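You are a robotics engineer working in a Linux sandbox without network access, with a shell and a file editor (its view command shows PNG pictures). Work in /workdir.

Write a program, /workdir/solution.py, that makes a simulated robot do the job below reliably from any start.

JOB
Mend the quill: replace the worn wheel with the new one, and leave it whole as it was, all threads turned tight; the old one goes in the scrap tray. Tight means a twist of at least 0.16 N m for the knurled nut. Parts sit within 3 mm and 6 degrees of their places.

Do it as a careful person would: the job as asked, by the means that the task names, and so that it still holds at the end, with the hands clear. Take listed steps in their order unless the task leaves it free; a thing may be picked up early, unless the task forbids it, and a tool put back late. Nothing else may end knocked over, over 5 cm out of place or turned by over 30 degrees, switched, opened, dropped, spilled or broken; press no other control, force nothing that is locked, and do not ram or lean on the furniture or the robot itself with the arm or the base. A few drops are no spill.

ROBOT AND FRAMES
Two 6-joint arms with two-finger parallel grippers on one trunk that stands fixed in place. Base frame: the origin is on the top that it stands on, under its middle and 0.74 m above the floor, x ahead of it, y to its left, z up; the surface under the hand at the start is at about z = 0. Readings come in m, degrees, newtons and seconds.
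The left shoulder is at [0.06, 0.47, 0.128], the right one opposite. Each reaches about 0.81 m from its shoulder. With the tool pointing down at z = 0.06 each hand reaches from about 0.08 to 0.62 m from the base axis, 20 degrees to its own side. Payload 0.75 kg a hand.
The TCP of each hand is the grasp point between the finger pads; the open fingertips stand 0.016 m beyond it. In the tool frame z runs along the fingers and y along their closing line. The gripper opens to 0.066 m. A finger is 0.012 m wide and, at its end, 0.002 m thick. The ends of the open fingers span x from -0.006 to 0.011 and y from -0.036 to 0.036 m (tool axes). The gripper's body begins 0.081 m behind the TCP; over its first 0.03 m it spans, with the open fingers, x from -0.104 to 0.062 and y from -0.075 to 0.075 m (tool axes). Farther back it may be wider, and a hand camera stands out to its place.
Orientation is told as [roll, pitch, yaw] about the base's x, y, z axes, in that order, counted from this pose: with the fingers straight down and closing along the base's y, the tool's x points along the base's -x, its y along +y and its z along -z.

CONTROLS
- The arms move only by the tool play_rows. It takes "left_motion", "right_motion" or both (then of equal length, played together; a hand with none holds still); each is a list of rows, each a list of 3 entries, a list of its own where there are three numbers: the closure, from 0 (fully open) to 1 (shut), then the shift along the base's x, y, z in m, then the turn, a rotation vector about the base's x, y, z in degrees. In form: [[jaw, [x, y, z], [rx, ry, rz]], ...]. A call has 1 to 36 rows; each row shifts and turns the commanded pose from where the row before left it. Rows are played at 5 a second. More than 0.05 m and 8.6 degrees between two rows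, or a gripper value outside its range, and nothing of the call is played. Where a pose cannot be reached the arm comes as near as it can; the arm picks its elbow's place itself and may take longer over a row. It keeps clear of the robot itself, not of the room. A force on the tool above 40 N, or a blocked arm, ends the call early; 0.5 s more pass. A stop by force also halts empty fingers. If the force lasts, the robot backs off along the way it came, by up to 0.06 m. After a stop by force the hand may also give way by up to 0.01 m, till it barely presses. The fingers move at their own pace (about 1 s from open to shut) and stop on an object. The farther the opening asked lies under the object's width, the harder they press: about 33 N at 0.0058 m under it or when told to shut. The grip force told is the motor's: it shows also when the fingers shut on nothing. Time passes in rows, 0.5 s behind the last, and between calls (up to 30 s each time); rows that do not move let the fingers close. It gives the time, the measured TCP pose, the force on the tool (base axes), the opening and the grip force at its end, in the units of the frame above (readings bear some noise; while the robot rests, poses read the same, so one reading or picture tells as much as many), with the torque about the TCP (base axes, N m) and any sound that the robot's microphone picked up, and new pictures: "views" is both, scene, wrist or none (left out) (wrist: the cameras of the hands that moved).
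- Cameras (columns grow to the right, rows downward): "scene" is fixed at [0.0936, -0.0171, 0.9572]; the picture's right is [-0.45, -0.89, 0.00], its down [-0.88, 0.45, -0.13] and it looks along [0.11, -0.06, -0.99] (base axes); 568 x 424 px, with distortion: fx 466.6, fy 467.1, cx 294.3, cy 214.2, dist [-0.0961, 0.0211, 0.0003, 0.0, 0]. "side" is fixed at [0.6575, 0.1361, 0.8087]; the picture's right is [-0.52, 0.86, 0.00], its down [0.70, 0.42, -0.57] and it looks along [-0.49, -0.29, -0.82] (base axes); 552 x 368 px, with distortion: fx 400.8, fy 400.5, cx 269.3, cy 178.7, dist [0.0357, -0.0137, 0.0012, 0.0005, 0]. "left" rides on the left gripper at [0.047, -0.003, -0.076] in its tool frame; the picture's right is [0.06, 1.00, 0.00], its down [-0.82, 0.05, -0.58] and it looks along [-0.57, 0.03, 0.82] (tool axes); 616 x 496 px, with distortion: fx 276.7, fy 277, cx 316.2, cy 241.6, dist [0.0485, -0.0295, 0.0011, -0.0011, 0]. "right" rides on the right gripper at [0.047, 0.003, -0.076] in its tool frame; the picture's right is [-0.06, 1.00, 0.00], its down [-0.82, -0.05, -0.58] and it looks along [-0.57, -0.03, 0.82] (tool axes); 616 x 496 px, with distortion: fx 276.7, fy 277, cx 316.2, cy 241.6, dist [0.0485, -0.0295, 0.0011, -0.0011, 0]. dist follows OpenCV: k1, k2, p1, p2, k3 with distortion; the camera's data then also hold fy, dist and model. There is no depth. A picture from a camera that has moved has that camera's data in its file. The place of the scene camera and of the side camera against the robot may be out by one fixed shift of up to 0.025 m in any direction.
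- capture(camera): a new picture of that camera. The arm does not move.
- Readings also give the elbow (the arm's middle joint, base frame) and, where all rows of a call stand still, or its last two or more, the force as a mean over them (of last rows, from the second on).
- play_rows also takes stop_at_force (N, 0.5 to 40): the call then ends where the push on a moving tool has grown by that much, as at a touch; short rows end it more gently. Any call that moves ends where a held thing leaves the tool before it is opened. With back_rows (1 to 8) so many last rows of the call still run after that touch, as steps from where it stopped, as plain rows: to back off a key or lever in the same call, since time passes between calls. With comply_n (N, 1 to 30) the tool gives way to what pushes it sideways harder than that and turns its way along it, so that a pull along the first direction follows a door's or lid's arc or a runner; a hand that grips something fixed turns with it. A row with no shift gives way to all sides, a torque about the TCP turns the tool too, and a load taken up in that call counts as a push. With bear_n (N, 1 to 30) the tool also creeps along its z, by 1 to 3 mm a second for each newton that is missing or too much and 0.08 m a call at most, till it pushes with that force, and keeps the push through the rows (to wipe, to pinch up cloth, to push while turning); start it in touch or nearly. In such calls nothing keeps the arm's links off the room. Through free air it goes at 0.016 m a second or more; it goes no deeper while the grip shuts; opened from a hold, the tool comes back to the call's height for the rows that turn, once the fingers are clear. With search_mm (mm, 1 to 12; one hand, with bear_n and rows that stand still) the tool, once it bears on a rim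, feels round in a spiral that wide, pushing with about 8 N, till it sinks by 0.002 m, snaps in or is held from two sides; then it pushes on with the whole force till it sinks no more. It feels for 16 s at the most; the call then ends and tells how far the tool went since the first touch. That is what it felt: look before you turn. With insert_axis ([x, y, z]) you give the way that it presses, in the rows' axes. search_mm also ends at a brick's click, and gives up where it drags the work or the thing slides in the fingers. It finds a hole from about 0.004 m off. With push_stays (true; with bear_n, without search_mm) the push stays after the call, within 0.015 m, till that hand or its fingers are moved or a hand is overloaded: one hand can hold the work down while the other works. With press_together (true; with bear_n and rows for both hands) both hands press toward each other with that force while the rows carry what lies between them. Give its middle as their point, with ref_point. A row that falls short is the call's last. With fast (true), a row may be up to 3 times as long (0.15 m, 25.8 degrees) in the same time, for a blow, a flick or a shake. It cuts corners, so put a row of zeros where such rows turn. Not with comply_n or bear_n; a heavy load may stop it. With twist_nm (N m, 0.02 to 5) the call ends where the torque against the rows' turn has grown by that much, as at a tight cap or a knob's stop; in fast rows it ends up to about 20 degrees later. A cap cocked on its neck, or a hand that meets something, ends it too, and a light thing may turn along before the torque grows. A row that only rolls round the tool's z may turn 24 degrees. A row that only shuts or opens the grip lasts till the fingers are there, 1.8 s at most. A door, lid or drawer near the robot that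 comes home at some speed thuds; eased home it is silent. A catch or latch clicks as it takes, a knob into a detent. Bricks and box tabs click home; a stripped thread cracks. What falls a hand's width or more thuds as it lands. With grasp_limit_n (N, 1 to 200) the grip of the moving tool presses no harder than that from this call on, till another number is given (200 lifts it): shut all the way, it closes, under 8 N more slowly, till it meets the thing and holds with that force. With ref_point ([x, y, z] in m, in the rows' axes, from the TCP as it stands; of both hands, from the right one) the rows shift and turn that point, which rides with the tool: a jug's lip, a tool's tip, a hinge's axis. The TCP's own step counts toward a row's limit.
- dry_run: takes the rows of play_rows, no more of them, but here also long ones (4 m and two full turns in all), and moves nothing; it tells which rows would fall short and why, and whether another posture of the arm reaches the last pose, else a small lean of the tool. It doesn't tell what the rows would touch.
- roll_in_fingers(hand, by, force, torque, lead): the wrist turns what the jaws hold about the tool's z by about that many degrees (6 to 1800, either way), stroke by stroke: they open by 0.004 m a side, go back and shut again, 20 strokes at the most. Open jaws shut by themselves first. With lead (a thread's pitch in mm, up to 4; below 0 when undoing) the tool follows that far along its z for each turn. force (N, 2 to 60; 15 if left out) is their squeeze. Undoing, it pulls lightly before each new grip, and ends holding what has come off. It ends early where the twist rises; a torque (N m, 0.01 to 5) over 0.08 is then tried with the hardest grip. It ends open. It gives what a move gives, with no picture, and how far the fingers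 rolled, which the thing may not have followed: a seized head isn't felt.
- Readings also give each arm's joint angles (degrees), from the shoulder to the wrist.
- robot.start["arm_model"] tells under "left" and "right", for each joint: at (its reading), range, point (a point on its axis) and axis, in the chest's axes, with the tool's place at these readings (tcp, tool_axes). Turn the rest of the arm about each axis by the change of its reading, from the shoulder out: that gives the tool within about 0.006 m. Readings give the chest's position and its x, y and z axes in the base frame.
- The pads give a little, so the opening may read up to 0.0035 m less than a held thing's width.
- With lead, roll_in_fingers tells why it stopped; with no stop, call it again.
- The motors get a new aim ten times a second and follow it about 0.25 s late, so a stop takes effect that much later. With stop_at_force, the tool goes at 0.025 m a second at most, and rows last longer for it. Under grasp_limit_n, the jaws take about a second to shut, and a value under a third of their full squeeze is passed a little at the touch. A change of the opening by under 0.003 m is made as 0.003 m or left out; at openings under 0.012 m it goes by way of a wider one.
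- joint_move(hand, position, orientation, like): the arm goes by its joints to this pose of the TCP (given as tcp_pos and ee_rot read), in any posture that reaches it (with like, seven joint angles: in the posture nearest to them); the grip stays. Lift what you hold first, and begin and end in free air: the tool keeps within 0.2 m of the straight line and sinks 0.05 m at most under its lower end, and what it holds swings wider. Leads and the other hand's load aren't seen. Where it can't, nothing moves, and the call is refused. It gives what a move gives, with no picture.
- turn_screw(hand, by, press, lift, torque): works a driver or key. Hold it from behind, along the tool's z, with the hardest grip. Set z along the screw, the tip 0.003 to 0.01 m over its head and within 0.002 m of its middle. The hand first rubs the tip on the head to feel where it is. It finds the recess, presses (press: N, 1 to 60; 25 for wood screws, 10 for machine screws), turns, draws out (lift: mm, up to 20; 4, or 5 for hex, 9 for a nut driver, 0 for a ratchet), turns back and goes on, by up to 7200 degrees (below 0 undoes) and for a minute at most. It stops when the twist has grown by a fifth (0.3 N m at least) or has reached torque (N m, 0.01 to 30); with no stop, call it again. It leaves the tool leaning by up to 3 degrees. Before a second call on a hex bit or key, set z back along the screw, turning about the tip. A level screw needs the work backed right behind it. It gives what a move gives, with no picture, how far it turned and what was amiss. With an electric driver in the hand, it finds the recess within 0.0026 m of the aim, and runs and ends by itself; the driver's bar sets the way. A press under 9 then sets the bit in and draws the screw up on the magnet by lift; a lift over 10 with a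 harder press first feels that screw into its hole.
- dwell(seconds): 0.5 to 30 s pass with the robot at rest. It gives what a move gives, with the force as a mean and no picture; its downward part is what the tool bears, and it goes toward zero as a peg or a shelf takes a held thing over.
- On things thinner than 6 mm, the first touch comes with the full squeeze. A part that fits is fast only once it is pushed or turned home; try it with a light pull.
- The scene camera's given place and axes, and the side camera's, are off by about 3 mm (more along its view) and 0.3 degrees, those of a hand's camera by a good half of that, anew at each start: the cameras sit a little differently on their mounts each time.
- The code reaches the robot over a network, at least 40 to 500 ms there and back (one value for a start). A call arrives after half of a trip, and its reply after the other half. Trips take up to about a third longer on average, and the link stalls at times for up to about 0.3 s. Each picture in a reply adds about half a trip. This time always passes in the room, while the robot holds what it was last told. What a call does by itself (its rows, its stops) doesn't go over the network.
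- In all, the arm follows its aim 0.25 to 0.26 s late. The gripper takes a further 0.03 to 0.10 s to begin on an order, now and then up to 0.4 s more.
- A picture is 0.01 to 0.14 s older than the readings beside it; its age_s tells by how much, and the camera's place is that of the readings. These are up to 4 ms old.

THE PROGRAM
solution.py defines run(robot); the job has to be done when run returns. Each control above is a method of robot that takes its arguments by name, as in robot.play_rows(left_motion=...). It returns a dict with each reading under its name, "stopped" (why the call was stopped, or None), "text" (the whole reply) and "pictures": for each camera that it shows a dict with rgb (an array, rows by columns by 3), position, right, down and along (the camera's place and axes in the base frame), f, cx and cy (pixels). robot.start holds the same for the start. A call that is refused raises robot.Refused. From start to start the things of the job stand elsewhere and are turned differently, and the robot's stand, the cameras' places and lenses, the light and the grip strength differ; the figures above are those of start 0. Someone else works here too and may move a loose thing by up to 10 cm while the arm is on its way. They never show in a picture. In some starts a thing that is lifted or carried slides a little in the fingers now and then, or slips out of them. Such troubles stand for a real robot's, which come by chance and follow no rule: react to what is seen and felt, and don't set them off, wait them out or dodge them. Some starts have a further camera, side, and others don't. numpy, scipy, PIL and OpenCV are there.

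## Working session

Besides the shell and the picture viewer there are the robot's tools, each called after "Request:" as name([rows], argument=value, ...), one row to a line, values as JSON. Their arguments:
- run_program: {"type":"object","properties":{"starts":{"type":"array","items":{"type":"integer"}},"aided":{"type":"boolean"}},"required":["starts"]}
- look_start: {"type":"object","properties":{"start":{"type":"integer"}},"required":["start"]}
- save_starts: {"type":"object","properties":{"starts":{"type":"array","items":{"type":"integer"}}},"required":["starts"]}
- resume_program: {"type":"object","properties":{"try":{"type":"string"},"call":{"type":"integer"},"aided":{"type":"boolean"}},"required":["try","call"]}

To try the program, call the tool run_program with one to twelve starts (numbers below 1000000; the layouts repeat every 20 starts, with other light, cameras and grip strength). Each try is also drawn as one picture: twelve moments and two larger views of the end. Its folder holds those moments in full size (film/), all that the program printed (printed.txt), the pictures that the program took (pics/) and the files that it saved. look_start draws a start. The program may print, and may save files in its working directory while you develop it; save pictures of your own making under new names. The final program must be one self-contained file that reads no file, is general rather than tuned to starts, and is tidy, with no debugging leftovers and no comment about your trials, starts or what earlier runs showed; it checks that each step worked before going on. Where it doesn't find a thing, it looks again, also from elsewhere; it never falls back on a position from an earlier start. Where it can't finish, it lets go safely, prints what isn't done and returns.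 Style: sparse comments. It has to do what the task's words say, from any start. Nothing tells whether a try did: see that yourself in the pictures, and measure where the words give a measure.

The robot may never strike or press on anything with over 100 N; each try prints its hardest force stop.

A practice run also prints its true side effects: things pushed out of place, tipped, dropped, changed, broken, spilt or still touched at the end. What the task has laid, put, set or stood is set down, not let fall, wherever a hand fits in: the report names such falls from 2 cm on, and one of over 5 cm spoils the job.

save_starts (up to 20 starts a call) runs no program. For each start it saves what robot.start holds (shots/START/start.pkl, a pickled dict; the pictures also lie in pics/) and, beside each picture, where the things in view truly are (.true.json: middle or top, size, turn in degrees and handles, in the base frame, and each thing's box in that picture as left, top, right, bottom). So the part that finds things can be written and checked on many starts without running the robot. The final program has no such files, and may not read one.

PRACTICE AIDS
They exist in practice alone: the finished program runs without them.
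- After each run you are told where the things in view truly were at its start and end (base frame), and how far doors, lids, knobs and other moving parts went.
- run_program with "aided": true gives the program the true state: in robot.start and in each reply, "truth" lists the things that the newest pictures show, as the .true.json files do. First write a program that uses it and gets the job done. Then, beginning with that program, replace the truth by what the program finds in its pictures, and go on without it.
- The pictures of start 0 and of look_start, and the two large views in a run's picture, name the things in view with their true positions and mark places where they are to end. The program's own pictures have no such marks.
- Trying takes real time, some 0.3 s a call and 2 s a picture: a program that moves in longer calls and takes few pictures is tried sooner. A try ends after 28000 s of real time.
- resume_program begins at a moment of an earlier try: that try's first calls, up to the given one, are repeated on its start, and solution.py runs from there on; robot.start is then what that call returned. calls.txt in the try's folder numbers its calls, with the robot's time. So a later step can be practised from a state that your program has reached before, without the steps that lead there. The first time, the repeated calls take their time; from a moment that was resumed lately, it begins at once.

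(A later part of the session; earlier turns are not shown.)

```bash
cd /workdir; cat dev/src/a_base.py dev/src/b_view.py dev/src/c_quill.py dev/src/d_parts.py
```

```text
"""Replace the worn wheel of the grinding quill.

Each arm's joints are calibrated against the quill's base plate with the hand camera. The arm nearer
to the quill strips and rebuilds it; the other one relays the wheels that are out of its reach.
"""
import itertools

import cv2
import numpy as np
from numpy.linalg import inv, norm
from scipy.ndimage import map_coordinates
from scipy.spatial.transform import Rotation

UP = np.array([0.0, 0.0, 1.0])
DOWNWARD = np.diag([-1.0, 1.0, -1.0])
DEG = np.pi / 180


class Trouble(Exception):
    """The job cannot be finished."""


class Setback(Exception):
    """A step did not work and has to be tried again."""


def frame(rotation=np.eye(3), place=(0, 0, 0)):
    pose = np.eye(4)
    pose[:3, :3], pose[:3, 3] = rotation, place
    return pose


def spin(vector):
    return Rotation.from_rotvec(vector).as_matrix()


def apply(pose, points):
    return np.asarray(points) @ pose[:3, :3].T + pose[:3, 3]


def nudged(pose, step):
    """The pose shifted by step[:3] and turned about its own origin by step[3:]."""
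    return frame(spin(step[3:]) @ pose[:3, :3], pose[:3, 3] + step[:3])


def raised(pose, height):
    return frame(pose[:3, :3], pose[:3, 3] + UP * height)


def gap(start, end):
    """The step that nudges start into end."""
    return np.r_[end[:3, 3] - start[:3, 3], Rotation.from_matrix(end[:3, :3] @ start[:3, :3].T).as_rotvec()]


def hand_pose(xy, z, yaw, lean=0.0):
    """Fingers down, or leaning out toward the heading yaw, in which the hand camera looks."""
    return frame(spin(UP * yaw) @ spin([0, -lean, 0]) @ DOWNWARD, [xy[0], xy[1], z])


def heading(angle):
    return np.array([np.cos(angle), np.sin(angle)])



def bearing(vector):
    return np.arctan2(vector[1], vector[0])

# ---------------------------------------------------------------- pictures

class View:
    """A picture with its lens and its camera's pose."""

    def __init__(self, picture):
        self.rgb = np.asarray(picture["rgb"], np.float32)
        self.focal = np.array([picture["f"], picture.get("fy", picture["f"])])
        self.centre = np.array([picture["cx"], picture["cy"]])
        self.dist = np.array(picture.get("dist", np.zeros(5)), float)
        axes = np.array([picture["right"], picture["down"], picture["along"]], float).T
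        self.pose = frame(Rotation.from_matrix(axes).as_matrix(), picture["position"])
        self.channels = {}

    def project(self, points):
        local = apply(inv(self.pose), points)
        flat = np.clip(local[..., :2] / np.maximum(local[..., 2:], 1e-3), -1.3, 1.3)
        x, y = flat[..., 0], flat[..., 1]
        k1, k2, p1, p2, k3 = self.dist
        r = x * x + y * y
        gain = 1 + r * (k1 + r * (k2 + r * k3))
        bent = [x * gain + 2 * p1 * x * y + p2 * (r + 2 * x * x), y * gain + p1 * (r + 2 * y * y) + 2 * p2 * x * y]
        return np.stack(bent, -1) * self.focal + self.centre

    def inside(self, pixels, margin=2):
        return ((pixels >= margin) & (pixels <= np.array(self.rgb.shape[1::-1]) - 1 - margin)).all(-1)

    def channel(self, name):
        if name not in self.channels:
            self.channels[name] = np.ascontiguousarray(CHANNELS[name](*np.moveaxis(self.rgb, 2, 0)), np.float32)
        return self.channels[name]

    def tints(self):
        """Lightness, blueness and redness on a log scale, so that light and colour cast only shift them."""
        r, g, b = np.moveaxis(np.log(self.rgb + 12), 2, 0)
        return np.dstack([(r + g + b) / 3, b - (r + g) / 2, r - g])

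    def wood(self):
        """The tints of the bench's top."""
        tints = self.tints()[::4, ::4].reshape(-1, 3)
        return np.median(tints[(np.abs(tints - WOOD) < [0.7, 0.2, 0.12]).all(1)], 0)

    def plan(self, image, grid, z):
        """The image as it would lie on the level z, and which cells it covers."""
        pixels = self.project(np.dstack([grid, np.full(grid.shape[:2], z)])).astype(np.float32)
        return cv2.remap(image, pixels, None, cv2.INTER_LINEAR, borderMode=cv2.BORDER_REPLICATE), self.inside(pixels, 0)


WOOD = np.array([4.5, -0.45, 0.23])
CHANNELS = {
    "light": lambda r, g, b: (r + g + b) / 3,
    "dark": lambda r, g, b: -np.minimum(r, 110),
    "gold": lambda r, g, b: np.maximum((r + g) / 2 - 1.8 * b, -40),
    "cool": lambda r, g, b: b - r,
    "warmth": lambda r, g, b: (r - b) / (r + g + b + 30),
}


def grid_about(centre, half, step):
    half = np.broadcast_to(half, 2)
    xs, ys = (np.arange(-round(h / step), round(h / step) + 1) * step + c for c, h in zip(centre, half))
    return np.stack(np.meshgrid(xs, ys, indexing="ij"), -1)


class Edges:
    """Points on a model's edges; the named channel falls from the left of the tangent to its right."""

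    def __init__(self, points, tangents, channel, weight=1.0):
        self.points, self.tangents = np.array(points), np.array(tangents)
        self.channel = np.broadcast_to(channel, len(self.points))
        self.weight = np.broadcast_to(weight, len(self.points))

    def __add__(self, other):
        return Edges(*(np.concatenate([getattr(self, key), getattr(other, key)])
                       for key in ("points", "tangents", "channel", "weight")))

    def __getitem__(self, keep):
        return Edges(self.points[keep], self.tangents[keep], self.channel[keep], self.weight[keep])


def polyline(corners, count, channel, weight=1.0):
    corners = np.array(corners, float)
    sides = np.diff(corners, axis=0)
    shares = (np.arange(count) + 1.0) / (count + 1)
    points = corners[:-1, None] + sides[:, None] * shares[:, None]
    return Edges(points.reshape(-1, 3), np.repeat(sides / norm(sides, axis=1)[:, None], count, 0), channel, weight)


def rectangle(x0, x1, half, z, count, channel, weight=1.0):
    return polyline([(x0, -half, z), (x1, -half, z), (x1, half, z), (x0, half, z), (x0, -half, z)], count, channel, weight)


def circle(radius, z, channel, weight=1.0, count=36, hole=False):
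    angles = np.arange(count) * 2 * np.pi / count
    cos, sin = np.cos(angles), np.sin(angles)
    return Edges(np.c_[radius * cos, radius * sin, np.full(count, z)],
                 np.c_[-sin, cos, np.zeros(count)] * (-1 if hole else 1), channel, weight)


def edge_normals(view, edges, pose):
    pixels = view.project(apply(pose, edges.points))
    along = view.project(apply(pose, edges.points + edges.tangents * 1e-4)) - pixels
    along /= norm(along, axis=1)[:, None] + 1e-12
    return pixels, along[:, ::-1] * [-1, 1]


def nearest_edges(view, edges, pixels, normals, reach):
    """How far along its normal each point finds its steepest edge, and how steep that is."""
    steps = np.arange(-reach - 1.5, reach + 1.51, 0.25)
    across = normals[:, None, None, ::-1] * [1, -1] * np.array([-0.8, 0, 0.8])[:, None]
    spots = pixels[:, None, None] + normals[:, None, None] * steps[:, None, None] + across
    values = np.zeros(spots.shape[:2])
    for name in set(edges.channel):
        some = edges.channel == name
        values[some] = map_coordinates(view.channel(name), [spots[some, ..., 1], spots[some, ..., 0]],
                                       order=1, mode="nearest").mean(2)
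    fall, steps = values[:, :-8] - values[:, 8:], steps[4:-4]
    best = fall[:, 2:-2].argmax(1) + 2
    before, peak, after = (fall[np.arange(len(fall)), best + k] for k in (-2, 0, 2))
    offsets = steps[best] + np.clip(0.25 * (before - after) / np.minimum(before - 2 * peak + after, -1e-6), -0.5, 0.5)
    return offsets, np.where((peak >= before) & (peak >= after), peak, 0)


def fit_edges(view, edges, pose, sigma, reaches, pivot=None):
    """Move a model onto its edges in the view, within the uncertainty sigma of a step about the pivot.

    Gives the new pose, the share of the edges that was found, and the step's information matrix.
    """
    pivot = frame(place=pose[:3, 3] if pivot is None else pivot)
    prior = np.diag(1 / np.maximum(sigma, 1e-7) ** 2)
    step, share, information = np.zeros(6), 0.0, np.zeros((6, 6))

    def moved(by):
        return nudged(pivot, by) @ inv(pivot) @ pose

    for reach in reaches:
        pixels, normals = edge_normals(view, edges, moved(step))
        offsets, steepness = nearest_edges(view, edges, pixels, normals, reach)
        shown = view.inside(pixels)
        trust = shown * edges.weight * np.clip((steepness - 4) / 10, 0, 1)
        slopes = np.stack([((view.project(apply(moved(step + e), edges.points)) - pixels) * normals).sum(1) / 1e-5
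                           for e in np.eye(6) * 1e-5], 1)
        change = np.zeros(6)
        for scale in np.geomspace(reach, max(0.4, reach / 5), 6):
            weights = trust / (1 + ((offsets - slopes @ change) / scale) ** 2) ** 2 / 0.4 ** 2
            information = slopes.T @ (slopes * weights[:, None])
            change = np.linalg.solve(information + prior, slopes.T @ (weights * offsets) - prior @ step)
        step = step + change
        found = (trust > 0.3 * edges.weight) & (np.abs(offsets - slopes @ change) < 0.9)
        share = (found * edges.weight).sum() / max((shown * edges.weight).sum(), 0.4 * edges.weight.sum(), 1e-9)
    return moved(step), share, information


def behind(eye, points, pose, solids):
    """Which points are hidden from the eye by upright cylinders (radius, foot, top) at this pose."""
    eye, points = apply(inv(pose), eye), apply(inv(pose), points)
    hidden = np.zeros(len(points), bool)
    for radius, foot, top in solids:
        for z in np.linspace(foot, top, 7):
            share = (z - eye[2]) / (points[:, 2] - eye[2])
            hidden |= (norm(eye[:2] + (points[:, :2] - eye[:2]) * share[:, None], axis=1) < radius) & (points[:, 2] < z - 0.001)
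    return hidden


def peaks(score, count, spacing):
    score, found = score.copy(), []
    for _ in range(count):
        i, j = np.unravel_index(score.argmax(), score.shape)
        found.append((i, j))
        score[max(0, i - spacing):i + spacing + 1, max(0, j - spacing):j + spacing + 1] = -np.inf
    return found


# ---------------------------------------------------------------- the quill

PLATE_TOP, SHOULDER_TOP, STUD_TOP = 0.008, 0.117, 0.1325
PLATE_HALF, BOLT_AT = np.array([0.05, 0.065]), np.array([0.04, 0.055])
LABEL = (-0.0477, -0.0361, 0.0309)
BODY = [(0.032, 0.008, 0.016), (0.027, 0.016, 0.048), (0.019, 0.048, 0.076), (0.011, 0.076, 0.118)]


def plate_edges():
    edges = rectangle(*LABEL, PLATE_TOP, 7, "light")
    edges += rectangle(-PLATE_HALF[0], *PLATE_HALF, PLATE_TOP, 10, "cool", 0.1)
    for signs in itertools.product((-1, 1), repeat=2):
        corners = [(*(BOLT_AT * signs + 0.0079 * heading(k * np.pi / 3)), 0.0126) for k in range(7)]
        edges += polyline(corners, 3, "light")
    return edges


PLATE = plate_edges()


def find_plate(view, centre, half, yaws, scales=(1.0,), count=1):
    """The likeliest places of the base plate as (score, xy, yaw), best first."""
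    step = 0.002
    grid = grid_about(centre, np.add(half, 0.1), step)
    light, shown = view.plan(np.sqrt(view.channel("light")), grid, PLATE_TOP)
    warmth, _ = view.plan(cv2.GaussianBlur(view.channel("warmth"), (0, 0), 1), grid, PLATE_TOP)
    light, warmth = (np.where(shown, image, image[shown].mean() if shown.any() else 0) for image in (light, warmth))
    spots = light - cv2.blur(light, (13, 13))
    cells = grid_about((0, 0), 0.1, step)
    scores, choices = [], list(itertools.product(yaws, scales))
    for yaw, scale in choices:
        local = cells @ spin(UP * yaw)[:2, :2] / scale
        beyond = (np.abs(local) - PLATE_HALF).max(2)
        bolts = norm(np.abs(local) - BOLT_AT, axis=2) < 0.007
        label = (local[..., 0] > LABEL[0]) & (local[..., 0] < LABEL[1]) & (np.abs(local[..., 1]) < LABEL[2])
        drawn = np.float32(0.6 * (beyond > 0) + bolts + 0.7 * label)
        used = (beyond < 0.014) & (norm(local, axis=2) > 0.034)
        scores.append(correlation(warmth, beyond > 0, used) + correlation(spots, drawn - cv2.blur(drawn, (13, 13)), used))
    scores, middle = np.array(scores), grid[50:-50, 50:-50]
    best = scores.max(0)
    return [(best[cell], middle[cell], choices[scores[(slice(None), *cell)].argmax()][0]) for cell in peaks(best, count, 25)]


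def correlation(image, template, used):
    """The normalised correlation of the template's used cells at each place of the image."""
    image, mask = np.float32(image - image.mean()), np.float32(used)
    template = np.float32((template - template[used].mean()) * used)
    total, squares = (cv2.matchTemplate(layer, mask, cv2.TM_CCORR) for layer in (image, image * image))
    spread = np.maximum(squares - total ** 2 / mask.sum(), 0) + 0.02 * image.var() * mask.sum() + 1e-9
    return cv2.matchTemplate(image, template, cv2.TM_CCORR) / np.sqrt(spread * (template ** 2).sum())



# ---------------------------------------------------------------- the loose parts

class Part:
    """A round part. Its pose is at the middle of its top, with z along its axis.

    zones are rings (inner, outer, tints against the table's); walls are cylinders (radius, top, foot, is a hole)
    whose outline shows in the channel; bite is how far below its top the fingertips take it.
    """

    def __init__(self, name, radius, height, seat, bite, zones, channel, walls, marks=None):
        self.name, self.radius, self.height, self.seat, self.bite = name, radius, height, seat, bite
        self.zones, self.channel, self.walls, self.marks = zones, channel, walls, marks

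    def edges(self, eye):
        """What shows of the part from a point in its own frame."""
        found = [] if self.marks is None else [self.marks]
        for radius, top, foot, hole in self.walls:
            for z, facing in ((top, hole), (foot, not hole)):
                if z is not None:
                    rim = circle(radius, z, self.channel, count=48, hole=hole)
                    keep = (rim.points[:, :2] @ eye[:2] > radius ** 2) == facing
                    if hole:
                        other = foot if z == top else top
                        if other is not None:
                            through = eye + (rim.points - eye) * (other - eye[2]) / (z - eye[2])
                            keep &= norm(through[:, :2], axis=1) < radius - 0.0005
                    found.append(rim[keep])
        return sum(found[1:], found[0])

    def spot(self, view, centre, half, floor=0.0, count=1):
        """The likeliest places of the part by its colours as (score, xy), best first."""
        step, rim = 0.001, self.radius + 0.014
        cells = grid_about((0, 0), rim, step)
        grid = grid_about(centre, np.add(half, rim), step)
        tints, shown = view.plan(view.tints(), grid, floor + self.height)
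        radii = norm(cells, axis=2)
        used, drawn = (radii > self.radius + 0.004) & (radii < rim), np.zeros((*radii.shape, 3))
        for inner, outer, tint in self.zones:
            ring = (radii >= inner) & (radii < outer)
            drawn[ring], used = tint, used | ring
        mask, agreement, spread = np.float32(used), 0, 0
        for k, gain in enumerate((1, 2, 4)):
            image = np.float32((tints[..., k] - tints[..., k].mean()) * gain)
            template = np.float32((drawn[..., k] - drawn[used, k].mean()) * used * gain)
            total, squares = (cv2.matchTemplate(layer, mask, cv2.TM_CCORR) for layer in (image, image * image))
            agreement = agreement + 2 * cv2.matchTemplate(image, template, cv2.TM_CCORR)
            spread = spread + squares - total ** 2 / mask.sum() + (template ** 2).sum()
        score = agreement / spread * (cv2.matchTemplate(np.float32(shown), mask, cv2.TM_CCORR) > 0.8 * mask.sum())
        edge = len(cells) // 2
        return [(score[i, j], grid[i + edge, j + edge]) for i, j in peaks(score, count, 20)]

    def shows(self, view, top):
        """Whether the part's face has its colour where its top would be."""
        inner, outer, tint = self.zones[1]
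        grid = grid_about(top[:2], outer, 0.001)
        radii = norm(grid - top[:2], axis=2)
        face = wood_and_red(view, grid, top[2])[0][(radii > inner) & (radii < outer)]
        return np.median(norm((face - tint) * [1, 3, 4], axis=1)) < 0.6

    def fit(self, view, pose, sigma, steps=()):
        """The part's exact pose near a guess, or near the best of these steps from it, and the share of edges found."""
        edges = self.edges(apply(inv(pose), view.pose[:3, 3]))
        if len(steps):
            poses = np.array([nudged(pose, step) for step in steps])
            pixels = view.project(edges.points @ poses[:, :3, :3].transpose(0, 2, 1) + poses[:, None, :3, 3])
            normals = edge_normals(view, edges, pose)[1]
            image = cv2.GaussianBlur(view.channel(self.channel), (0, 0), 1)
            before, after = (map_coordinates(image, (pixels + side * normals).T[::-1], order=1, mode="nearest")
                             for side in (-1, 1))
            pose = poses[np.clip(before - after, -20, 20).sum(0).argmax()]
            edges = self.edges(apply(inv(pose), view.pose[:3, 3]))
        return fit_edges(view, edges, pose, sigma, [2.5, 2, 1.5])[:2]


BLOTTER = circle(0.0215, 0, "light") + circle(0.0223, 0, "light", hole=True) + circle(0.0109, 0, "light", 0.5, 24, True)
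NEW = Part("new wheel", 0.028, 0.032, 0.076, 0.018,
           [(0, 0.009, (-1.2, 0.24, 0)), (0.012, 0.021, (0.75, 0.29, -0.19)), (0.024, 0.028, (0.5, 0.25, 0))],
           "light", [], BLOTTER)
WORN = Part("worn wheel", 0.028, 0.032, 0.076, 0.018,
            [(0, 0.009, (-1.2, 0.34, -0.16)), (0.012, 0.021, (0.32, 0.23, -0.15)), (0.024, 0.028, (0.15, 0.3, -0.15))],
            "light", [], BLOTTER)
FLANGE = Part("flange", 0.02, 0.01, 0.108, 0.008,
              [(0, 0.008, (-0.6, 0.12, -0.05)), (0.012, 0.019, (-0.74, 0.36, -0.17))],
              "dark", [(0.0203, -0.0005, -0.0095, False), (0.0105, -0.0005, -0.0095, True)])
NUT = Part("nut", 0.016, 0.015, 0.118, 0.01,
           [(0, 0.005, (-1.3, 0.1, -0.05)), (0.008, 0.015, (-0.35, -0.47, 0))],
           "gold", [(0.0164, -0.0005, -0.0105, False), (0.0066, 0, None, True)])

PARTS = [NEW, WORN, FLANGE, NUT]
TRAY_HALF, TRAY_FLOOR, TRAY_RIM = np.array([0.075, 0.06]), 0.004, 0.026


def wood_and_red(view, grid, z):
    """The tints on the level z against the bench's, which cells show the bench, and which the scrap tray."""
    tints, shown = view.plan(cv2.GaussianBlur(view.tints(), (0, 0), 1), grid, z)
    tints = tints - view.wood()
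    return tints, shown & (np.abs(tints) < [0.7, 0.17, 0.11]).all(2), shown & (tints[..., 2] > 0.33)


def find_tray(view, centre, half, pull=0.0):
    """The tray's middle and the share of it that shows; whatever is neither wood nor red may hide it.

    pull draws the result toward the centre where the view leaves it open.
    """
    step = 0.002
    grid, cells = grid_about(centre, np.add(half, 0.1), step), grid_about((0, 0), 0.1, step)
    _, wood, red = wood_and_red(view, grid, TRAY_RIM * 0.6)
    wood = cv2.morphologyEx(np.float32(wood), cv2.MORPH_OPEN, np.ones((7, 7)))
    share, grid = -np.inf, grid[50:-50, 50:-50]
    for yaw in np.arange(0, 180, 4) * DEG:
        inside = (np.abs(cells @ spin(UP * yaw)[:2, :2]) < TRAY_HALF).all(2)
        share = np.maximum(share, cv2.matchTemplate(red - wood, np.float32(inside), cv2.TM_CCORR) / inside.sum())
    score = share - pull * norm(grid - centre, axis=2)
    return grid[score >= score.max() - 0.005].mean(0), share.max()
```

```bash
cd /workdir; cat dev/src/e_arm.py dev/src/f_bench.py
```

```text
# ---------------------------------------------------------------- the arms

JOINTS = [0, 1, 3, 4, 5, 6]
SLACK = np.array([0.2, 1.0, 0.45, 0.12, 0.2, 0.2]) * DEG
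JITTER = np.array([0.07, 0.15, 0.12, 0.06, 0.08, 0.08]) * DEG
OFFSET_SIGMA = np.r_[[3 * DEG] * 6, 0.015, 0.015, 0.004]
DRIFT_SIGMA = np.r_[[0.001] * 3, [0.15 * DEG] * 3]
NOISE_SIGMA = np.r_[[0.0002] * 3, [0.04 * DEG] * 3]
FINGER = np.array([[0.0132, 0.0408, 0], [0.0102, 0.033, 0.0161], [-0.0002, 0.033, 0.0161], [-0.0049, 0.033, -0.0117]])
FULL_OPENING, TIP, WRIST, REACH = 0.066, 0.016, 0.2, 0.588


class Arm:
    """One arm. Poses are true ones: the readings corrected by what the hand camera has seen of the quill."""

    def __init__(self, robot, side):
        self.robot, self.side = robot, side
        model = robot.start["arm_model"][side]
        chest = np.array(robot.start["chest position"])
        self.axes = [np.divide(model["axis"][j], norm(model["axis"][j])) for j in JOINTS]
        self.pivots = np.array(model["point"])[JOINTS] + chest
        self.rest = np.array(model["at"])[JOINTS] * DEG
        self.limits = np.array(model["range"])[JOINTS] * DEG
        self.tool = frame(Rotation.from_matrix(np.transpose(model["tool_axes"])).as_matrix(), model["tcp"] + chest)
        self.offsets, self.sightings, self.drift = np.zeros(9), [], []
        self.lag, self.jaw, self.aimed = np.zeros(6), 0.0, -UP
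        self.held, self.grasp = None, None
        self.note(robot.start)
        self.mount = inv(self.read) @ View(robot.start["pictures"][side]).pose

    def note(self, reply):
        def value(name):
            return np.array(reply[f"{self.side}_{name}"], float)

        self.joints = value("joint angles")[JOINTS] * DEG
        self.read = frame(Rotation.from_euler("xyz", value("ee_rot"), degrees=True).as_matrix() @ DOWNWARD, value("tcp_pos"))
        self.opening, self.force, self.torque = float(value("opening")), value("force"), value("wrist_torque")
        self.reply = reply

    def chain(self, joints):
        """The tool's pose and Jacobian at these joint angles."""
        carried, axes, pivots = np.eye(4), [], []
        for axis, pivot, angle in zip(self.axes, self.pivots, joints - self.rest):
            axes.append(carried[:3, :3] @ axis)
            pivots.append(apply(carried, pivot))
            turn = cv2.Rodrigues(axis * angle)[0]
            carried = carried @ frame(turn, pivot - turn @ pivot)
        pose = carried @ self.tool
        return pose, np.c_[np.cross(axes, pose[:3, 3] - np.array(pivots)), axes].T

    def modelled(self, joints, read):
        pose = self.chain(joints + self.offsets[:6])[0] @ inv(self.chain(joints)[0]) @ read
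        pose[:3, 3] += self.offsets[6:]
        return pose

    @staticmethod
    def kinship(a, b):
        step = gap(a, b)
        return np.exp(-0.5 * (norm(step[:3]) / 0.07) ** 2 - 0.5 * (norm(step[3:]) / 0.8) ** 2)

    @property
    def pose(self):
        drift = sum((self.kinship(self.read, read) * share for read, share in self.drift), np.zeros(6))
        return nudged(self.modelled(self.joints, self.read), drift)

    def learn(self, seen, information):
        """Take in a sighting of the tool's true pose: fit the joints' offsets, and what is left as a local drift."""
        self.sightings.append((self.joints, self.read, seen, inv(information + np.eye(6)) + np.diag(NOISE_SIGMA ** 2)))
        reads = [sighting[1] for sighting in self.sightings]
        spread = np.kron([[self.kinship(a, b) for a in reads] for b in reads], np.diag(DRIFT_SIGMA ** 2))
        for k, sighting in enumerate(self.sightings):
            spread[6 * k:6 * k + 6, 6 * k:6 * k + 6] += sighting[3]
        weights, prior = inv(spread), np.diag(OFFSET_SIGMA ** -2)

        def misses():
            return np.concatenate([gap(self.modelled(joints, read), true) for joints, read, true, _ in self.sightings])

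        for _ in range(3):
            slopes = np.vstack([np.c_[self.chain(s[0] + self.offsets[:6])[1], np.eye(6, 3)] for s in self.sightings])
            self.offsets = self.offsets + np.linalg.solve(slopes.T @ weights @ slopes + prior,
                                                          slopes.T @ weights @ misses() - prior @ self.offsets)
        self.drift = list(zip(reads, (weights @ misses()).reshape(-1, 6) * DRIFT_SIGMA ** 2))

    def solve(self, target, joints):
        """Joint angles near the given ones for a true pose, and by how much they miss it."""
        goal = self.chain(self.joints + self.offsets[:6])[0]
        goal = nudged(goal, gap(self.pose, target))
        scale = np.r_[1, 1, 1, 0.2, 0.2, 0.2]
        for _ in range(25):
            pose, jacobian = self.chain(joints + self.offsets[:6])
            miss, jacobian = gap(pose, goal) * scale, jacobian * scale[:, None]
            if norm(miss) < 2e-5:
                break
            change = np.linalg.solve(jacobian.T @ jacobian + 1e-5 * np.eye(6), jacobian.T @ miss)
            joints = np.clip(joints + change / max(1, np.abs(change).max() / 0.3), *(self.limits + [4 * DEG, -4 * DEG]).T)
        return joints, norm(miss)

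    def facing(self, xy):
        return bearing(xy[:2] - self.pivots[1, :2] - self.offsets[6:8])

    def span(self, pose):
        """How far the wrist is from the shoulder."""
        return norm(pose[:3, 3] - WRIST * pose[:3, 2] - self.pivots[1] - self.offsets[6:])

    def posture(self, pose):
        """A pose as x, y, z, yaw and lean, the yaw within half a turn of the arm's own heading."""
        facing = self.facing(pose[:3, 3])
        yaw = facing + (bearing(pose[:3, 1]) - np.pi / 2 - facing + np.pi) % (2 * np.pi) - np.pi
        return np.r_[pose[:3, 3], yaw, np.arcsin(pose[:2, 2] @ heading(yaw))]

    def call(self, name, **arguments):
        self.note(getattr(self.robot, name)(**arguments))
        if self.held and self.opening < 2 * self.held.radius - 0.006:
            part, self.held = self.held, None
            raise Setback(f"the {part.name} slipped out of the fingers")
        return self.reply

    def send(self, steps, **options):
        """Play steps of the commanded pose, and keep track of the axis that the wrist rolls about."""
        for first in range(0, len(steps), 36):
            some = steps[first:first + 36]
            rows = [[self.jaw, step[:3].tolist(), (step[3:] / DEG).tolist()] for step in some]
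            if self.call("play_rows", **{f"{self.side}_motion": rows}, **options)["stopped"]:
                self.lag = np.zeros(6)
                return False
            for step in some:
                self.aimed = spin(step[3:]) @ self.aimed
        return True

    def play(self, aims, rest=0, **options):
        """Lead the motors' aim through these joint angles."""
        poses = [self.chain(aim)[0] for aim in [self.joints + self.lag, *aims]]
        steps = []
        for step in map(gap, poses, poses[1:]):
            parts = int(max(norm(step[:3]) / 0.049, norm(step[3:]) / (8.4 * DEG))) + 1
            steps += [step / parts] * parts
        if not self.send(steps + [np.zeros(6)] * rest, **options):
            return False
        self.lag = np.clip(aims[-1] - self.joints, -SLACK, SLACK)
        return True

    def relax(self):
        self.play([self.joints])

    @property
    def twist(self):
        """The last joint's angle, counter-clockwise from above."""
        return self.joints[5] * np.sign(self.chain(self.joints)[1][5, 5])

    def roll_to(self, twist, pace=23 * DEG, rise=0.0, **options):
        """Turn the last joint alone."""
        angle = twist - self.twist
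        count = int(abs(angle) / pace) + 1
        return self.send([np.r_[UP * rise, -self.aimed * angle] / count] * count, **options)

    def move(self, *targets, pace=0.03, **options):
        """Go straight from pose to pose, with each joint's aim ahead by what its friction holds back."""
        joints, lag, aims = self.joints, self.lag, []
        for start, target in zip((self.pose, *targets), targets):
            step = gap(start, target)
            count = int(max(norm(step[:3]) / pace, norm(step[3:]) / (8 * DEG))) + 1
            for share in np.arange(1, count + 1) / count:
                after = self.solve(nudged(start, step * share), joints)[0]
                urge = np.minimum(np.abs(after - joints) * count / (0.3 * DEG), 1)
                joints, lag = after, lag + (np.sign(after - joints) * SLACK - lag) * urge
                aims.append(joints + lag)
        return self.play(aims, **options)

    def lower(self, target, step=0.003, force=13):
        """Go down to a pose in short steps, as far as nothing bears the tool; gives what is left of the way."""
        for _ in range(int((self.pose[2, 3] - target[2, 3]) / step) + 8):
            left = self.pose[2, 3] - target[2, 3]
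            if left < 0.0007 or not self.move(raised(target, max(left - step, 0)), pace=0.003):
                break
            if self.force[2] > force and left - (self.pose[2, 3] - target[2, 3]) < step / 3:
                break
        return self.pose[2, 3] - target[2, 3]

    def settle(self, target, across=0.0005, along=0.001, tilt=0.4 * DEG, tries=8):
        """Work the tool onto a nearby pose, each time with the few joints that bring it nearest."""
        allowed = np.r_[across, across, along, tilt, tilt, 3 * tilt]
        for _ in range(tries):
            miss = gap(self.pose, target) / allowed
            if max(norm(miss[:2]), abs(miss[2]), norm(miss[3:5]), abs(miss[5])) < 1:
                return True
            jacobian = self.chain(self.joints + self.offsets[:6])[1] / allowed[:, None]
            options = []
            for used in map(np.array, itertools.product((False, True), repeat=6)):
                if used.any():
                    change, some = np.zeros(6), jacobian[:, used]
                    change[used] = np.linalg.solve(some.T @ some + np.eye(used.sum()) / (2 * DEG) ** 2, some.T @ miss)
                    options.append((norm(miss - jacobian @ change) ** 2 + ((some * JITTER[used]) ** 2).sum() * 0.5, change))
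            change = min(options, key=lambda option: option[0])[1]
            self.play([self.joints + change + np.sign(change) * SLACK], rest=1)
        return False

    def grip(self, width, **options):
        self.jaw = float(np.clip(1 - width / FULL_OPENING, 0, 1))
        self.call("play_rows", **{f"{self.side}_motion": [[self.jaw, [0, 0, 0], [0, 0, 0]]] * 2}, **options)
        return self.opening

    def look(self):
        """A picture from the hand camera at its true place."""
        reply = self.call("play_rows", **{f"{self.side}_motion": [[self.jaw, [0, 0, 0], [0, 0, 0]]]}, views="wrist")
        view = View(reply["pictures"][self.side])
        view.pose = self.pose @ self.mount
        return view

    def find_fingers(self, view):
        """Correct the camera's place on the hand by the outline of the open fingers."""
        edges = polyline(FINGER[::-1] * [1, -1, 1], 8, "dark") + polyline(FINGER, 8, "dark")
        tool = view.pose @ inv(self.mount)
        found, share, _ = fit_edges(view, edges, tool, np.r_[[0.003] * 3, 0, 0, 0], [14, 8, 4, 2, 2])
        if share > 0.75:
            self.mount = inv(found) @ view.pose
            view.pose = tool @ self.mount
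        return share > 0.75



# ---------------------------------------------------------------- finding things and getting about

BENCH_MIDDLE, BENCH_HALF = np.array([0.32, 0.0]), np.array([0.26, 0.5])
CRUISE = 0.18
# The hand as nested prisms in its own frame: least x, greatest x, half width, and the z where each ends.
HAND = np.array([[-0.008, 0.014, 0.041, 0.016], [-0.02, 0.025, 0.055, -0.012], [-0.025, 0.03, 0.075, -0.045],
                 [-0.104, 0.062, 0.075, -0.075], [-0.135, 0.07, 0.075, -0.111]])
LOAD = np.array([[-0.03, 0.03, 0.036, 0.034]])


def ring(xy, radius, z):
    return circle(radius, z, "", count=24).points + np.r_[xy[:2], 0]


class Bench:
    """What is known of the bench, and the ways to look it over and move about it."""

    def __init__(self, robot):
        self.robot = robot
        self.arms = [Arm(robot, "left"), Arm(robot, "right")]
        self.quill, self.axis, self.tray = None, None, None
        self.stack, self.places = [WORN, FLANGE, NUT], {}
        self.fixtures, self.spots = ring((0, 0), 0.05, 0.5), np.zeros((0, 2))

    def obstacles(self, but=None):
        points = [self.fixtures] + [ring(top, part.radius, top[2]) for part, top in self.places.items() if part is not but]
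        if self.tray is not None and but is not WORN:
            points.append(ring(self.tray, norm(TRAY_HALF), TRAY_RIM))
        return np.vstack(points)

    @staticmethod
    def room(pose, obstacles, loaded=False):
        """The least distance between the hand and the obstacles."""
        x, y, z = apply(inv(pose), obstacles).T[:, :, None]
        least, greatest, half, end = np.vstack([HAND, LOAD] if loaded else [HAND]).T
        beyond = np.stack([np.maximum(least - x, x - greatest), np.abs(y) - half, z - end])
        return (norm(np.maximum(beyond, 0), axis=0) + np.minimum(beyond.max(0), 0)).min()

    def stance(self, arm, xy, z, part, lean=None):
        """The least lean that reaches a place, and the yaw with most room there; None if there is none."""
        obstacles, facing = self.obstacles(but=part), arm.facing(xy)
        for lean in np.arange(0, 36, 5) * DEG if lean is None else [lean]:
            options = [(min(self.room(hand_pose(xy, z, yaw, lean), obstacles), 0.03) - 0.004 * abs(yaw - facing), yaw)
                       for yaw in facing + np.arange(-120, 121, 10) * DEG
                       if arm.span(hand_pose(xy, CRUISE, yaw, lean)) < REACH]
            if options and max(options)[0] > 0.004:
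                return max(options)[1], lean
        return None

    def travel(self, arm, target, part=None):
        """Bring the hand to a pose, over whatever is in the way."""
        start, end, obstacles = arm.posture(arm.pose), arm.posture(target), self.obstacles(but=part)
        count = int(max(norm((end - start)[:2]) / 0.025, abs(end - start)[3] / (16 * DEG))) + 1
        way = [hand_pose(point[:2], *point[2:]) for point in np.linspace(start, end, count + 1)]
        heights = []
        for pose in way:
            while pose[2, 3] < CRUISE and self.room(pose, obstacles, bool(arm.held)) < 0.03:
                pose = raised(pose, min(0.01, CRUISE - pose[2, 3]))
            heights.append(pose[2, 3])
        heights = np.minimum(np.maximum.accumulate(heights), np.maximum.accumulate(heights[::-1])[::-1])
        way = [raised(pose, z - pose[2, 3]) for pose, z in zip(way, heights)]
        if norm((end - start)[:2]) < 0.02 and abs(end - start)[3] < 20 * DEG:
            way = []
        elif heights[0] > start[2] + 0.01:
            arm.move(way[0])
        if not arm.move(*way[1:-1], *way[-1:] * bool(heights[-1] > end[2] + 0.005), target, pace=0.04):
            raise Setback(f"the {arm.side} arm met something on its way")

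    def park(self, arm):
        home = hand_pose(arm.pivots[1, :2] * [1, 1.05] + [0.33, 0], 0.25, 0)
        if norm(gap(arm.pose, home)[:3]) > 0.04:
            self.travel(arm, home)

    def views(self):
        """Pictures of the bench, from one place after another."""
        for arm in self.arms:
            self.park(arm)
        yield View(self.robot.capture(camera="scene")["pictures"]["scene"])
        for arm in self.arms:
            for turn, distance in ((20, 0.25), (50, 0.25), (80, 0.25), (65, 0.42), (40, 0.42)):
                yaw = -np.sign(arm.pivots[1, 1]) * turn * DEG
                self.travel(arm, hand_pose(arm.pivots[1, :2] + distance * heading(yaw), 0.26, yaw))
                yield arm.look()
            self.park(arm)

    def survey(self):
        """Find the quill, and chart what stands tall and where the bench is bare."""
        for view in self.views():
            (score, self.axis, yaw), = find_plate(view, BENCH_MIDDLE, BENCH_HALF * 0.75, np.arange(0, 360, 6) * DEG)
            if score > 0.95:
                break
        else:
            raise Trouble("the quill was not found")
        self.quill = frame(spin(UP * yaw), [*self.axis, 0])
        step = 0.005
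        grid = grid_about(BENCH_MIDDLE, BENCH_HALF + 0.1, step)
        tints, wood, _ = wood_and_red(view, grid, 0)
        solid = cv2.morphologyEx(np.uint8(~wood), cv2.MORPH_CLOSE, np.ones((3, 3)))
        solid = cv2.morphologyEx(solid, cv2.MORPH_OPEN, cv2.getStructuringElement(cv2.MORPH_ELLIPSE, (17, 17)))
        # Large pale things are the leaflet, which slopes back from its foot, and the wall.
        pale = (solid > 0) & (cv2.dilate(cv2.blur(tints[..., 0], (13, 13)), np.ones((13, 13))) > 0.25)
        slope = np.dstack([grid, np.minimum(1.5 * step * cv2.distanceTransform(solid, cv2.DIST_L2, 5), 0.27)])
        solids = [(norm(PLATE_HALF), 0, 0.013), *BODY, (0.016, 0, STUD_TOP)]
        self.fixtures = np.vstack([self.fixtures, slope[::3, ::3][pale[::3, ::3]],
                                   *(ring(self.axis, radius, top) for radius, _, top in solids)])
        self.spots = grid[::2, ::2][step * cv2.distanceTransform(np.uint8(wood), cv2.DIST_L2, 5)[::2, ::2] > 0.055]
        self.notice(view, NEW, BENCH_MIDDLE, BENCH_HALF) or self.locate(NEW)
        self.notice_tray(view, BENCH_MIDDLE, BENCH_HALF) or self.locate_tray()

    def notice(self, view, part, centre, half):
        """Note where a loose part lies, if the view shows it."""
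        for score, xy in part.spot(view, centre[:2], half, count=3):
            rivals = [other.spot(view, xy, 0.004)[0][0] for other in PARTS if other is not part]
            if score > max(0.58, *rivals) and norm(xy - self.axis) > 0.045:
                self.places[part] = np.r_[xy, part.height]
                return True
        return False

    def notice_tray(self, view, centre, half):
        xy, share = find_tray(view, centre, half)
        if share > 0.25:
            self.tray = xy
        return share > 0.25

    def locate(self, part):
        if not any(self.notice(view, part, BENCH_MIDDLE, BENCH_HALF) for view in self.views()):
            raise Trouble(f"the {part.name} was not found")

    def locate_tray(self):
        if not any(self.notice_tray(view, BENCH_MIDDLE, BENCH_HALF) for view in self.views()):
            raise Trouble("the scrap tray was not found")

    def sight(self, arm, rough=False):
        """Look at the quill, and correct the arm's idea of its own pose by it."""
        view, pose, seen = arm.look(), arm.pose, self.quill
        if rough:
            arm.find_fingers(view)
            (_, xy, yaw), = find_plate(view, self.axis, 0.07, bearing(seen[:3, 0]) + np.arange(-9, 10, 3) * DEG, (0.94, 1, 1.06))
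            seen = frame(spin(UP * yaw), [*xy, 0])
        solids = BODY + [(part.radius + 0.001, part.seat, part.seat + part.height) for part in self.stack]
        edges = PLATE[~behind(view.pose[:3, 3], apply(seen, PLATE.points), seen, solids)]
        if rough:
            seen = fit_edges(view, edges, seen, np.r_[[0.02] * 3, [0.1] * 3], [6, 4, 3])[0]
        if NUT in self.stack:
            edges += circle(0.0051, STUD_TOP, "light", count=24)
        reaches, sigma = ([10, 6, 4, 3, 2, 2], 0.01) if len(arm.sightings) < 3 else ([4, 3, 2, 2], 0.004)
        seen, share, information = fit_edges(view, edges, seen, np.repeat([sigma, 4 * sigma], 3), reaches,
                                             pivot=(seen @ inv(self.quill) @ pose)[:3, 3])
        if share > 0.7:
            arm.learn(self.quill @ inv(seen) @ pose, information)
            view.pose = arm.pose @ arm.mount
        return view, share > 0.7

    def calibrate(self, arm, lean=0.0):
        """Sight the quill from several sides, ending over it."""
        if arm.sightings:
            return
        arm.grip(FULL_OPENING)
        facing = arm.facing(self.axis)
        for back, aside, z, turn in ((0.05, 0, 0.24, 0), (0.06, 0.07, 0.21, -35), (0.06, -0.07, 0.21, 35), (0.1, 0, 0.19, 0),
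                                     (0.03, 0, 0.2, 0), (0, 0, 0.17, 0)):
            xy = self.axis - (back + 0.15 * lean) * heading(facing) + aside * heading(facing + np.pi / 2)
            while arm.span(hand_pose(xy, z, facing + turn * DEG, lean)) > REACH + 0.005:
                xy = xy - 0.01 * heading(facing)
            self.travel(arm, hand_pose(xy, z, facing + turn * DEG, lean))
            self.sight(arm, rough=not arm.sightings)
        if len(arm.sightings) < 3:
            raise Trouble(f"the {arm.side} hand's camera could not make out the quill")
```

```bash
cd /workdir; cat dev/src/g_job.py; cat dev/x.py; ls runs
```

```text
# ---------------------------------------------------------------- the job

SWEEP, PITCH, THREAD = 160 * DEG, 0.00175, 0.0108


def nominal_grasp(part, lean):
    """The part's pose in the tool's frame when it is taken as planned."""
    hand = hand_pose((0, 0), 0, 0, lean)
    hand[:3, 3] = -UP * part.bite / 2 - hand[:3, 2] * (TIP - part.bite / 2)
    return inv(hand)


def holding(grasp, top, yaw):
    """The tool's pose that has the grasped part upright with its top at this point."""
    axis = grasp[:3, 2]
    side = np.array([0, 1, 0]) - axis * axis[1]
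    side /= norm(side)
    part = frame(np.c_[np.cross(side, axis), side, axis], grasp[:3, 3])
    return frame(spin(UP * yaw), top) @ inv(part)


def offsets_grid(*ranges):
    return np.stack(np.meshgrid(*ranges), -1).reshape(-1, len(ranges))


class Job(Bench):
    def __init__(self, robot):
        super().__init__(robot)
        self.worker = None

    def seat(self, part, lift=0.0):
        return np.r_[self.axis, part.seat + part.height + lift]

    def take(self, arm, part, top, yaw, lean):
        """Come down round a part from just above it, and close on it."""
        grasp = nominal_grasp(part, lean)
        pose = holding(grasp, top, yaw)
        arm.settle(raised(pose, part.bite + 0.006), 0.0012, 0.004, DEG, tries=4)
        arm.lower(raised(pose, 0.001), 0.006)
        arm.settle(pose, 0.001, 0.0012, 0.7 * DEG, tries=4)
        arm.relax()
        if abs(arm.grip(0) - 2 * part.radius + 0.001) > 0.003:
            raise Setback(f"the fingers missed the {part.name}")
        arm.held, arm.grasp = part, inv(arm.pose) @ frame(spin(UP * yaw), top)

    def examine(self, arm):
        """Measure how the part sits in the fingers."""
        view = arm.look()
        view.pose = arm.mount
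        steps = offsets_grid(np.arange(-20, 21) * 0.0005, [0], np.arange(-8, 13) * 0.001, [0], np.arange(-3, 4) * 6 * DEG, [0])
        grasp, share = arm.held.fit(view, arm.grasp, np.r_[0.002, 0.0005, 0.002, 0.3 * DEG, 2 * DEG, 0], steps)
        if share > 0.55:
            arm.grasp = grasp
        view.pose = arm.pose @ arm.mount
        return view

    def lift(self, arm, height, pace=0.015):
        if not arm.move(raised(arm.pose, height), pace=pace):
            raise Setback(f"the {arm.side} hand was held back")

    def release(self, arm, part):
        arm.held = None
        arm.grip(min(2 * part.radius + 0.012, FULL_OPENING))
        self.lift(arm, part.bite + 0.02)

    def measure(self, view, part, top, reach=0.003):
        """The exact top of a part that is seen about there, or None."""
        ray = (top - view.pose[:3, 3]) / (top - view.pose[:3, 3])[2]
        steps = offsets_grid(*[np.linspace(-reach, reach, 9)] * 2, np.arange(-3, 7) * 0.002)
        steps = np.c_[steps[:, :2], np.zeros((len(steps), 4))] + np.outer(steps[:, 2], np.r_[ray, 0, 0, 0])
        pose, share = part.fit(view, frame(place=top), np.r_[0.002, 0.002, 0.002, 0, 0, 0], steps)
        return pose[:3, 3] if share > 0.55 else None

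    def pick(self, arm, part, yaw, lean):
        """Pick a loose part up; False if it lies elsewhere than was thought."""
        grasp, top = nominal_grasp(part, lean), self.places[part]
        arm.grip(min(2 * part.radius + 0.022, FULL_OPENING))
        for height in (0.07, part.bite + 0.014):
            self.travel(arm, raised(holding(grasp, top, yaw), height), part)
            view = arm.look()
            if not self.notice(view, part, top, 0.14):
                del self.places[part]
                return False
            if norm((self.places[part] - top)[:2]) > 0.02:
                return False
            top = self.places[part]
        top = self.measure(view, part, top)
        if top is None:
            raise Setback(f"the {part.name} could not be made out")
        del self.places[part]
        self.take(arm, part, top, yaw, lean)
        self.lift(arm, 0.04)
        return True

    def put(self, arm, xy, floor, yaw):
        """Set the held part down from just above the place."""
        part, top = arm.held, np.r_[xy, floor + arm.held.height]
        pose = holding(arm.grasp, top, yaw)
        arm.move(raised(pose, 0.01), pace=0.012)
        arm.settle(raised(pose, 0.007), 0.0015, 0.003, DEG, tries=3)
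        if arm.lower(raised(pose, -0.008), force=10) > 0.016:
            self.lift(arm, 0.03)
            raise Setback(f"something is in the way of the {part.name}")
        self.release(arm, part)
        self.places[part] = top

    def free_spot(self, arm, part, lean):
        """A bare place near the quill with room for the hand, in easy reach of the worker."""
        spots, others = self.spots, self.obstacles(but=part)
        gaps = norm(spots[:, None] - others[:, :2], axis=2).min(1)
        out = norm(spots - self.worker.pivots[1, :2], axis=1)
        cost = norm(spots - self.axis, axis=1) + 3 * np.maximum(0.08 - gaps, 0) + 2 * np.maximum(np.abs(out - 0.37) - 0.08, 0)
        for k in np.argsort(cost):
            if gaps[k] > 0.05 and arm.span(hand_pose(spots[k], CRUISE, arm.facing(spots[k]), lean)) < REACH:
                stance = self.stance(arm, spots[k], part.height, part, lean)
                if stance:
                    return spots[k], stance[0]
        raise Trouble(f"there is no room to put the {part.name} down")

    def put_aside(self, arm):
        part, lean = arm.held, arm.posture(arm.pose)[4]
        for _ in range(4):
            xy, yaw = self.free_spot(arm, part, lean)
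            self.travel(arm, holding(arm.grasp, np.r_[xy, part.height + 0.045], yaw))
            view = self.examine(arm)
            grid = grid_about(xy, 0.04, 0.002)
            for other in list(self.places):
                self.notice(view, other, xy, 0.08)
            if norm(self.obstacles()[:, :2] - xy, axis=1).min() > 0.04:
                return self.put(arm, xy, 0, yaw)
        raise Setback(f"no free place was found for the {part.name}")

    def fetch(self, part):
        """Get a loose part into the worker's upright hand; what lies too far is first brought nearer."""
        for _ in range(8):
            if part not in self.places:
                self.locate(part)
            xy = self.places[part][:2]
            for arm in sorted(self.arms, key=lambda arm: arm is not self.worker):
                stance = self.stance(arm, xy, part.height, part)
                if stance:
                    break
            else:
                raise Trouble(f"the {part.name} lies where no hand gets at it")
            self.engage(arm)
            if self.pick(arm, part, *stance):
                if arm is self.worker and not stance[1]:
                    return
                self.put_aside(arm)
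        raise Setback(f"the {part.name} could not be picked up")

    def engage(self, arm):
        """Clear the way for an arm and have it ready; gives its yaw and lean at the quill."""
        self.park(next(other for other in self.arms if other is not arm))
        facing = arm.facing(self.axis)
        lean = 0.0
        while arm is not self.worker and arm.span(hand_pose(self.axis, CRUISE, facing, lean)) > REACH - 0.01 and lean < 0.6:
            lean += 5 * DEG
        self.calibrate(arm, lean)
        return facing, lean

    def nut_lift(self, view, guess):
        """How far the nut stands above its seat, or None if it is not seen."""
        steps = offsets_grid([0], [0], np.arange(-0.002, 0.018, 0.0005) - guess, [0], [0], [0])
        pose, share = NUT.fit(view, frame(place=self.seat(NUT, guess)), np.r_[0.0003, 0.0003, 0.002, 0, 0, 0], steps)
        return pose[2, 3] - self.seat(NUT)[2] if share > 0.45 else None

    def grip_nut(self, lift, twist):
        arm = self.worker
        arm.roll_to(twist)
        arm.settle(holding(nominal_grasp(NUT, 0), self.seat(NUT, lift), arm.posture(arm.pose)[3]), 0.001, 0.0015, 0.7 * DEG, 5)
        arm.relax()
        if abs(arm.grip(0) - 2 * NUT.radius + 0.001) > 0.003:
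            raise Setback("the fingers missed the nut")

    def unscrew(self):
        arm = self.worker
        yaw, _ = self.engage(arm)
        grasp = nominal_grasp(NUT, 0)
        self.travel(arm, holding(grasp, self.seat(NUT, 0.03), yaw))
        arm.grip(0.044)
        lift = self.nut_lift(arm.look(), 0)
        if lift is None:
            self.stack.remove(NUT)
            return
        arm.settle(holding(grasp, self.seat(NUT, lift + 0.016), yaw), 0.001, 0.003)
        arm.lower(holding(grasp, self.seat(NUT, lift), yaw), 0.006)
        gain = PITCH * SWEEP / np.pi
        for _ in range(14):
            self.grip_nut(lift, -SWEEP)
            if lift < 0.001:
                arm.roll_to(-SWEEP + 40 * DEG, 8 * DEG)
            arm.roll_to(SWEEP, rise=gain)
            if lift > THREAD - 0.0012:
                break
            arm.grip(0.044)
            lift = self.nut_lift(arm.look(), lift + gain) or lift + gain
        else:
            raise Trouble("the nut does not come loose")
        arm.held, arm.grasp = NUT, inv(arm.pose) @ frame(spin(UP * arm.posture(arm.pose)[3]), self.seat(NUT, THREAD))
        self.draw_off(arm)
        arm.roll_to(0)
        self.put_aside(arm)

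    def draw_off(self, arm):
        """Slide the held part up off the spindle."""
        part, start = arm.held, arm.pose
        way = STUD_TOP + 0.012 - (start @ arm.grasp)[2, 3] + part.height
        for height in (*np.arange(0.006, way - 0.008, 0.012), way):
            if not arm.move(raised(start, height), pace=0.005) or arm.force[2] < -25:
                raise Setback(f"the {part.name} does not come off")
        self.stack.remove(part)

    def strip(self, part, arm):
        """Take the flange or the wheel off the spindle; False if it is no longer there."""
        yaw, lean = self.engage(arm)
        arm.grip(min(2 * part.radius + 0.014, FULL_OPENING))
        pose = holding(nominal_grasp(part, lean), self.seat(part), yaw)
        self.travel(arm, raised(pose, 0.17 - pose[2, 3]))
        if not part.shows(self.sight(arm)[0], self.seat(part)):
            self.stack.remove(part)
            return False
        arm.move(raised(pose, part.bite + 0.014), pace=0.012)
        top = self.measure(arm.look(), part, self.seat(part)) if lean else self.seat(part)
        if top is None:
            raise Setback(f"the {part.name} could not be made out")
        self.take(arm, part, top, yaw, lean)
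        self.draw_off(arm)
        return True

    def remove_flange(self):
        if self.strip(FLANGE, self.worker):
            self.put_aside(self.worker)

    def scrap(self):
        arm = min(self.arms, key=lambda arm: norm(self.tray - arm.pivots[1, :2]))
        self.strip(WORN, arm)
        lean = arm.posture(arm.pose)[4]
        for _ in range(4):
            yaw, _ = self.stance(arm, self.tray, WORN.height, WORN, lean)
            short = self.tray - (0.02 + 0.07 * lean) * heading(yaw)
            self.travel(arm, holding(arm.grasp, np.r_[short, 0.1], yaw), WORN)
            xy, share = find_tray(self.examine(arm), self.tray, 0.12, pull=1.0)
            if share > 0.15 and norm(xy - self.tray) < 0.015:
                self.travel(arm, holding(arm.grasp, np.r_[xy, 0.08], yaw), WORN)
                return self.put(arm, xy, TRAY_FLOOR, yaw)
            self.locate_tray()

    def slide_on(self, part, entry, end):
        """Lower the held part over the spindle: its foot finds the edge at the height entry and goes down to end."""
        arm = self.worker
        yaw = arm.facing(self.axis)

        def pose(foot, shift=(0, 0)):
            return holding(arm.grasp, np.r_[self.axis + shift, foot + part.height], yaw)

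        self.travel(arm, pose(STUD_TOP + 0.018))
        self.examine(arm)
        arm.settle(pose(STUD_TOP + 0.008), 0.001, 0.003)
        arm.lower(pose(entry + 0.004), 0.006)
        arm.settle(pose(entry + 0.003), 0.0003, 0.0015, 0.3 * DEG)
        arm.lower(pose(entry - 0.005), 0.002)
        return arm.lower(pose(end - 0.003), 0.004) - 0.003

    def fit_on(self, part):
        self.fetch(part)
        left = self.slide_on(part, SHOULDER_TOP, part.seat)
        if left > 0.003:
            raise Trouble("stuck")
        self.release(self.worker, part)
        self.stack.append(part)

    def screw_on(self):
        self.fetch(NUT)
        self.slide_on(NUT, STUD_TOP, NUT.seat + THREAD)

    def run(self):
        self.survey()
        self.worker = min(self.arms, key=lambda arm: norm(self.axis - arm.pivots[1, :2]))
        for step in self.steps():
            step()

    def steps(self):
        return [self.unscrew, self.remove_flange, self.scrap, lambda: self.fit_on(NEW), lambda: self.fit_on(FLANGE), self.screw_on]


def run(robot):
    Job(robot).run()
def main(robot):
    J=restore(robot,'/workdir/runs/008_start4/ck_scrap.pkl')
    for step in J.steps()[2:]:step()
002_start8
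003_start5
003_start8
004_start4
005_start4
006_start4
007_start4
007_start6
007_start7
008_start4
009_start4
```

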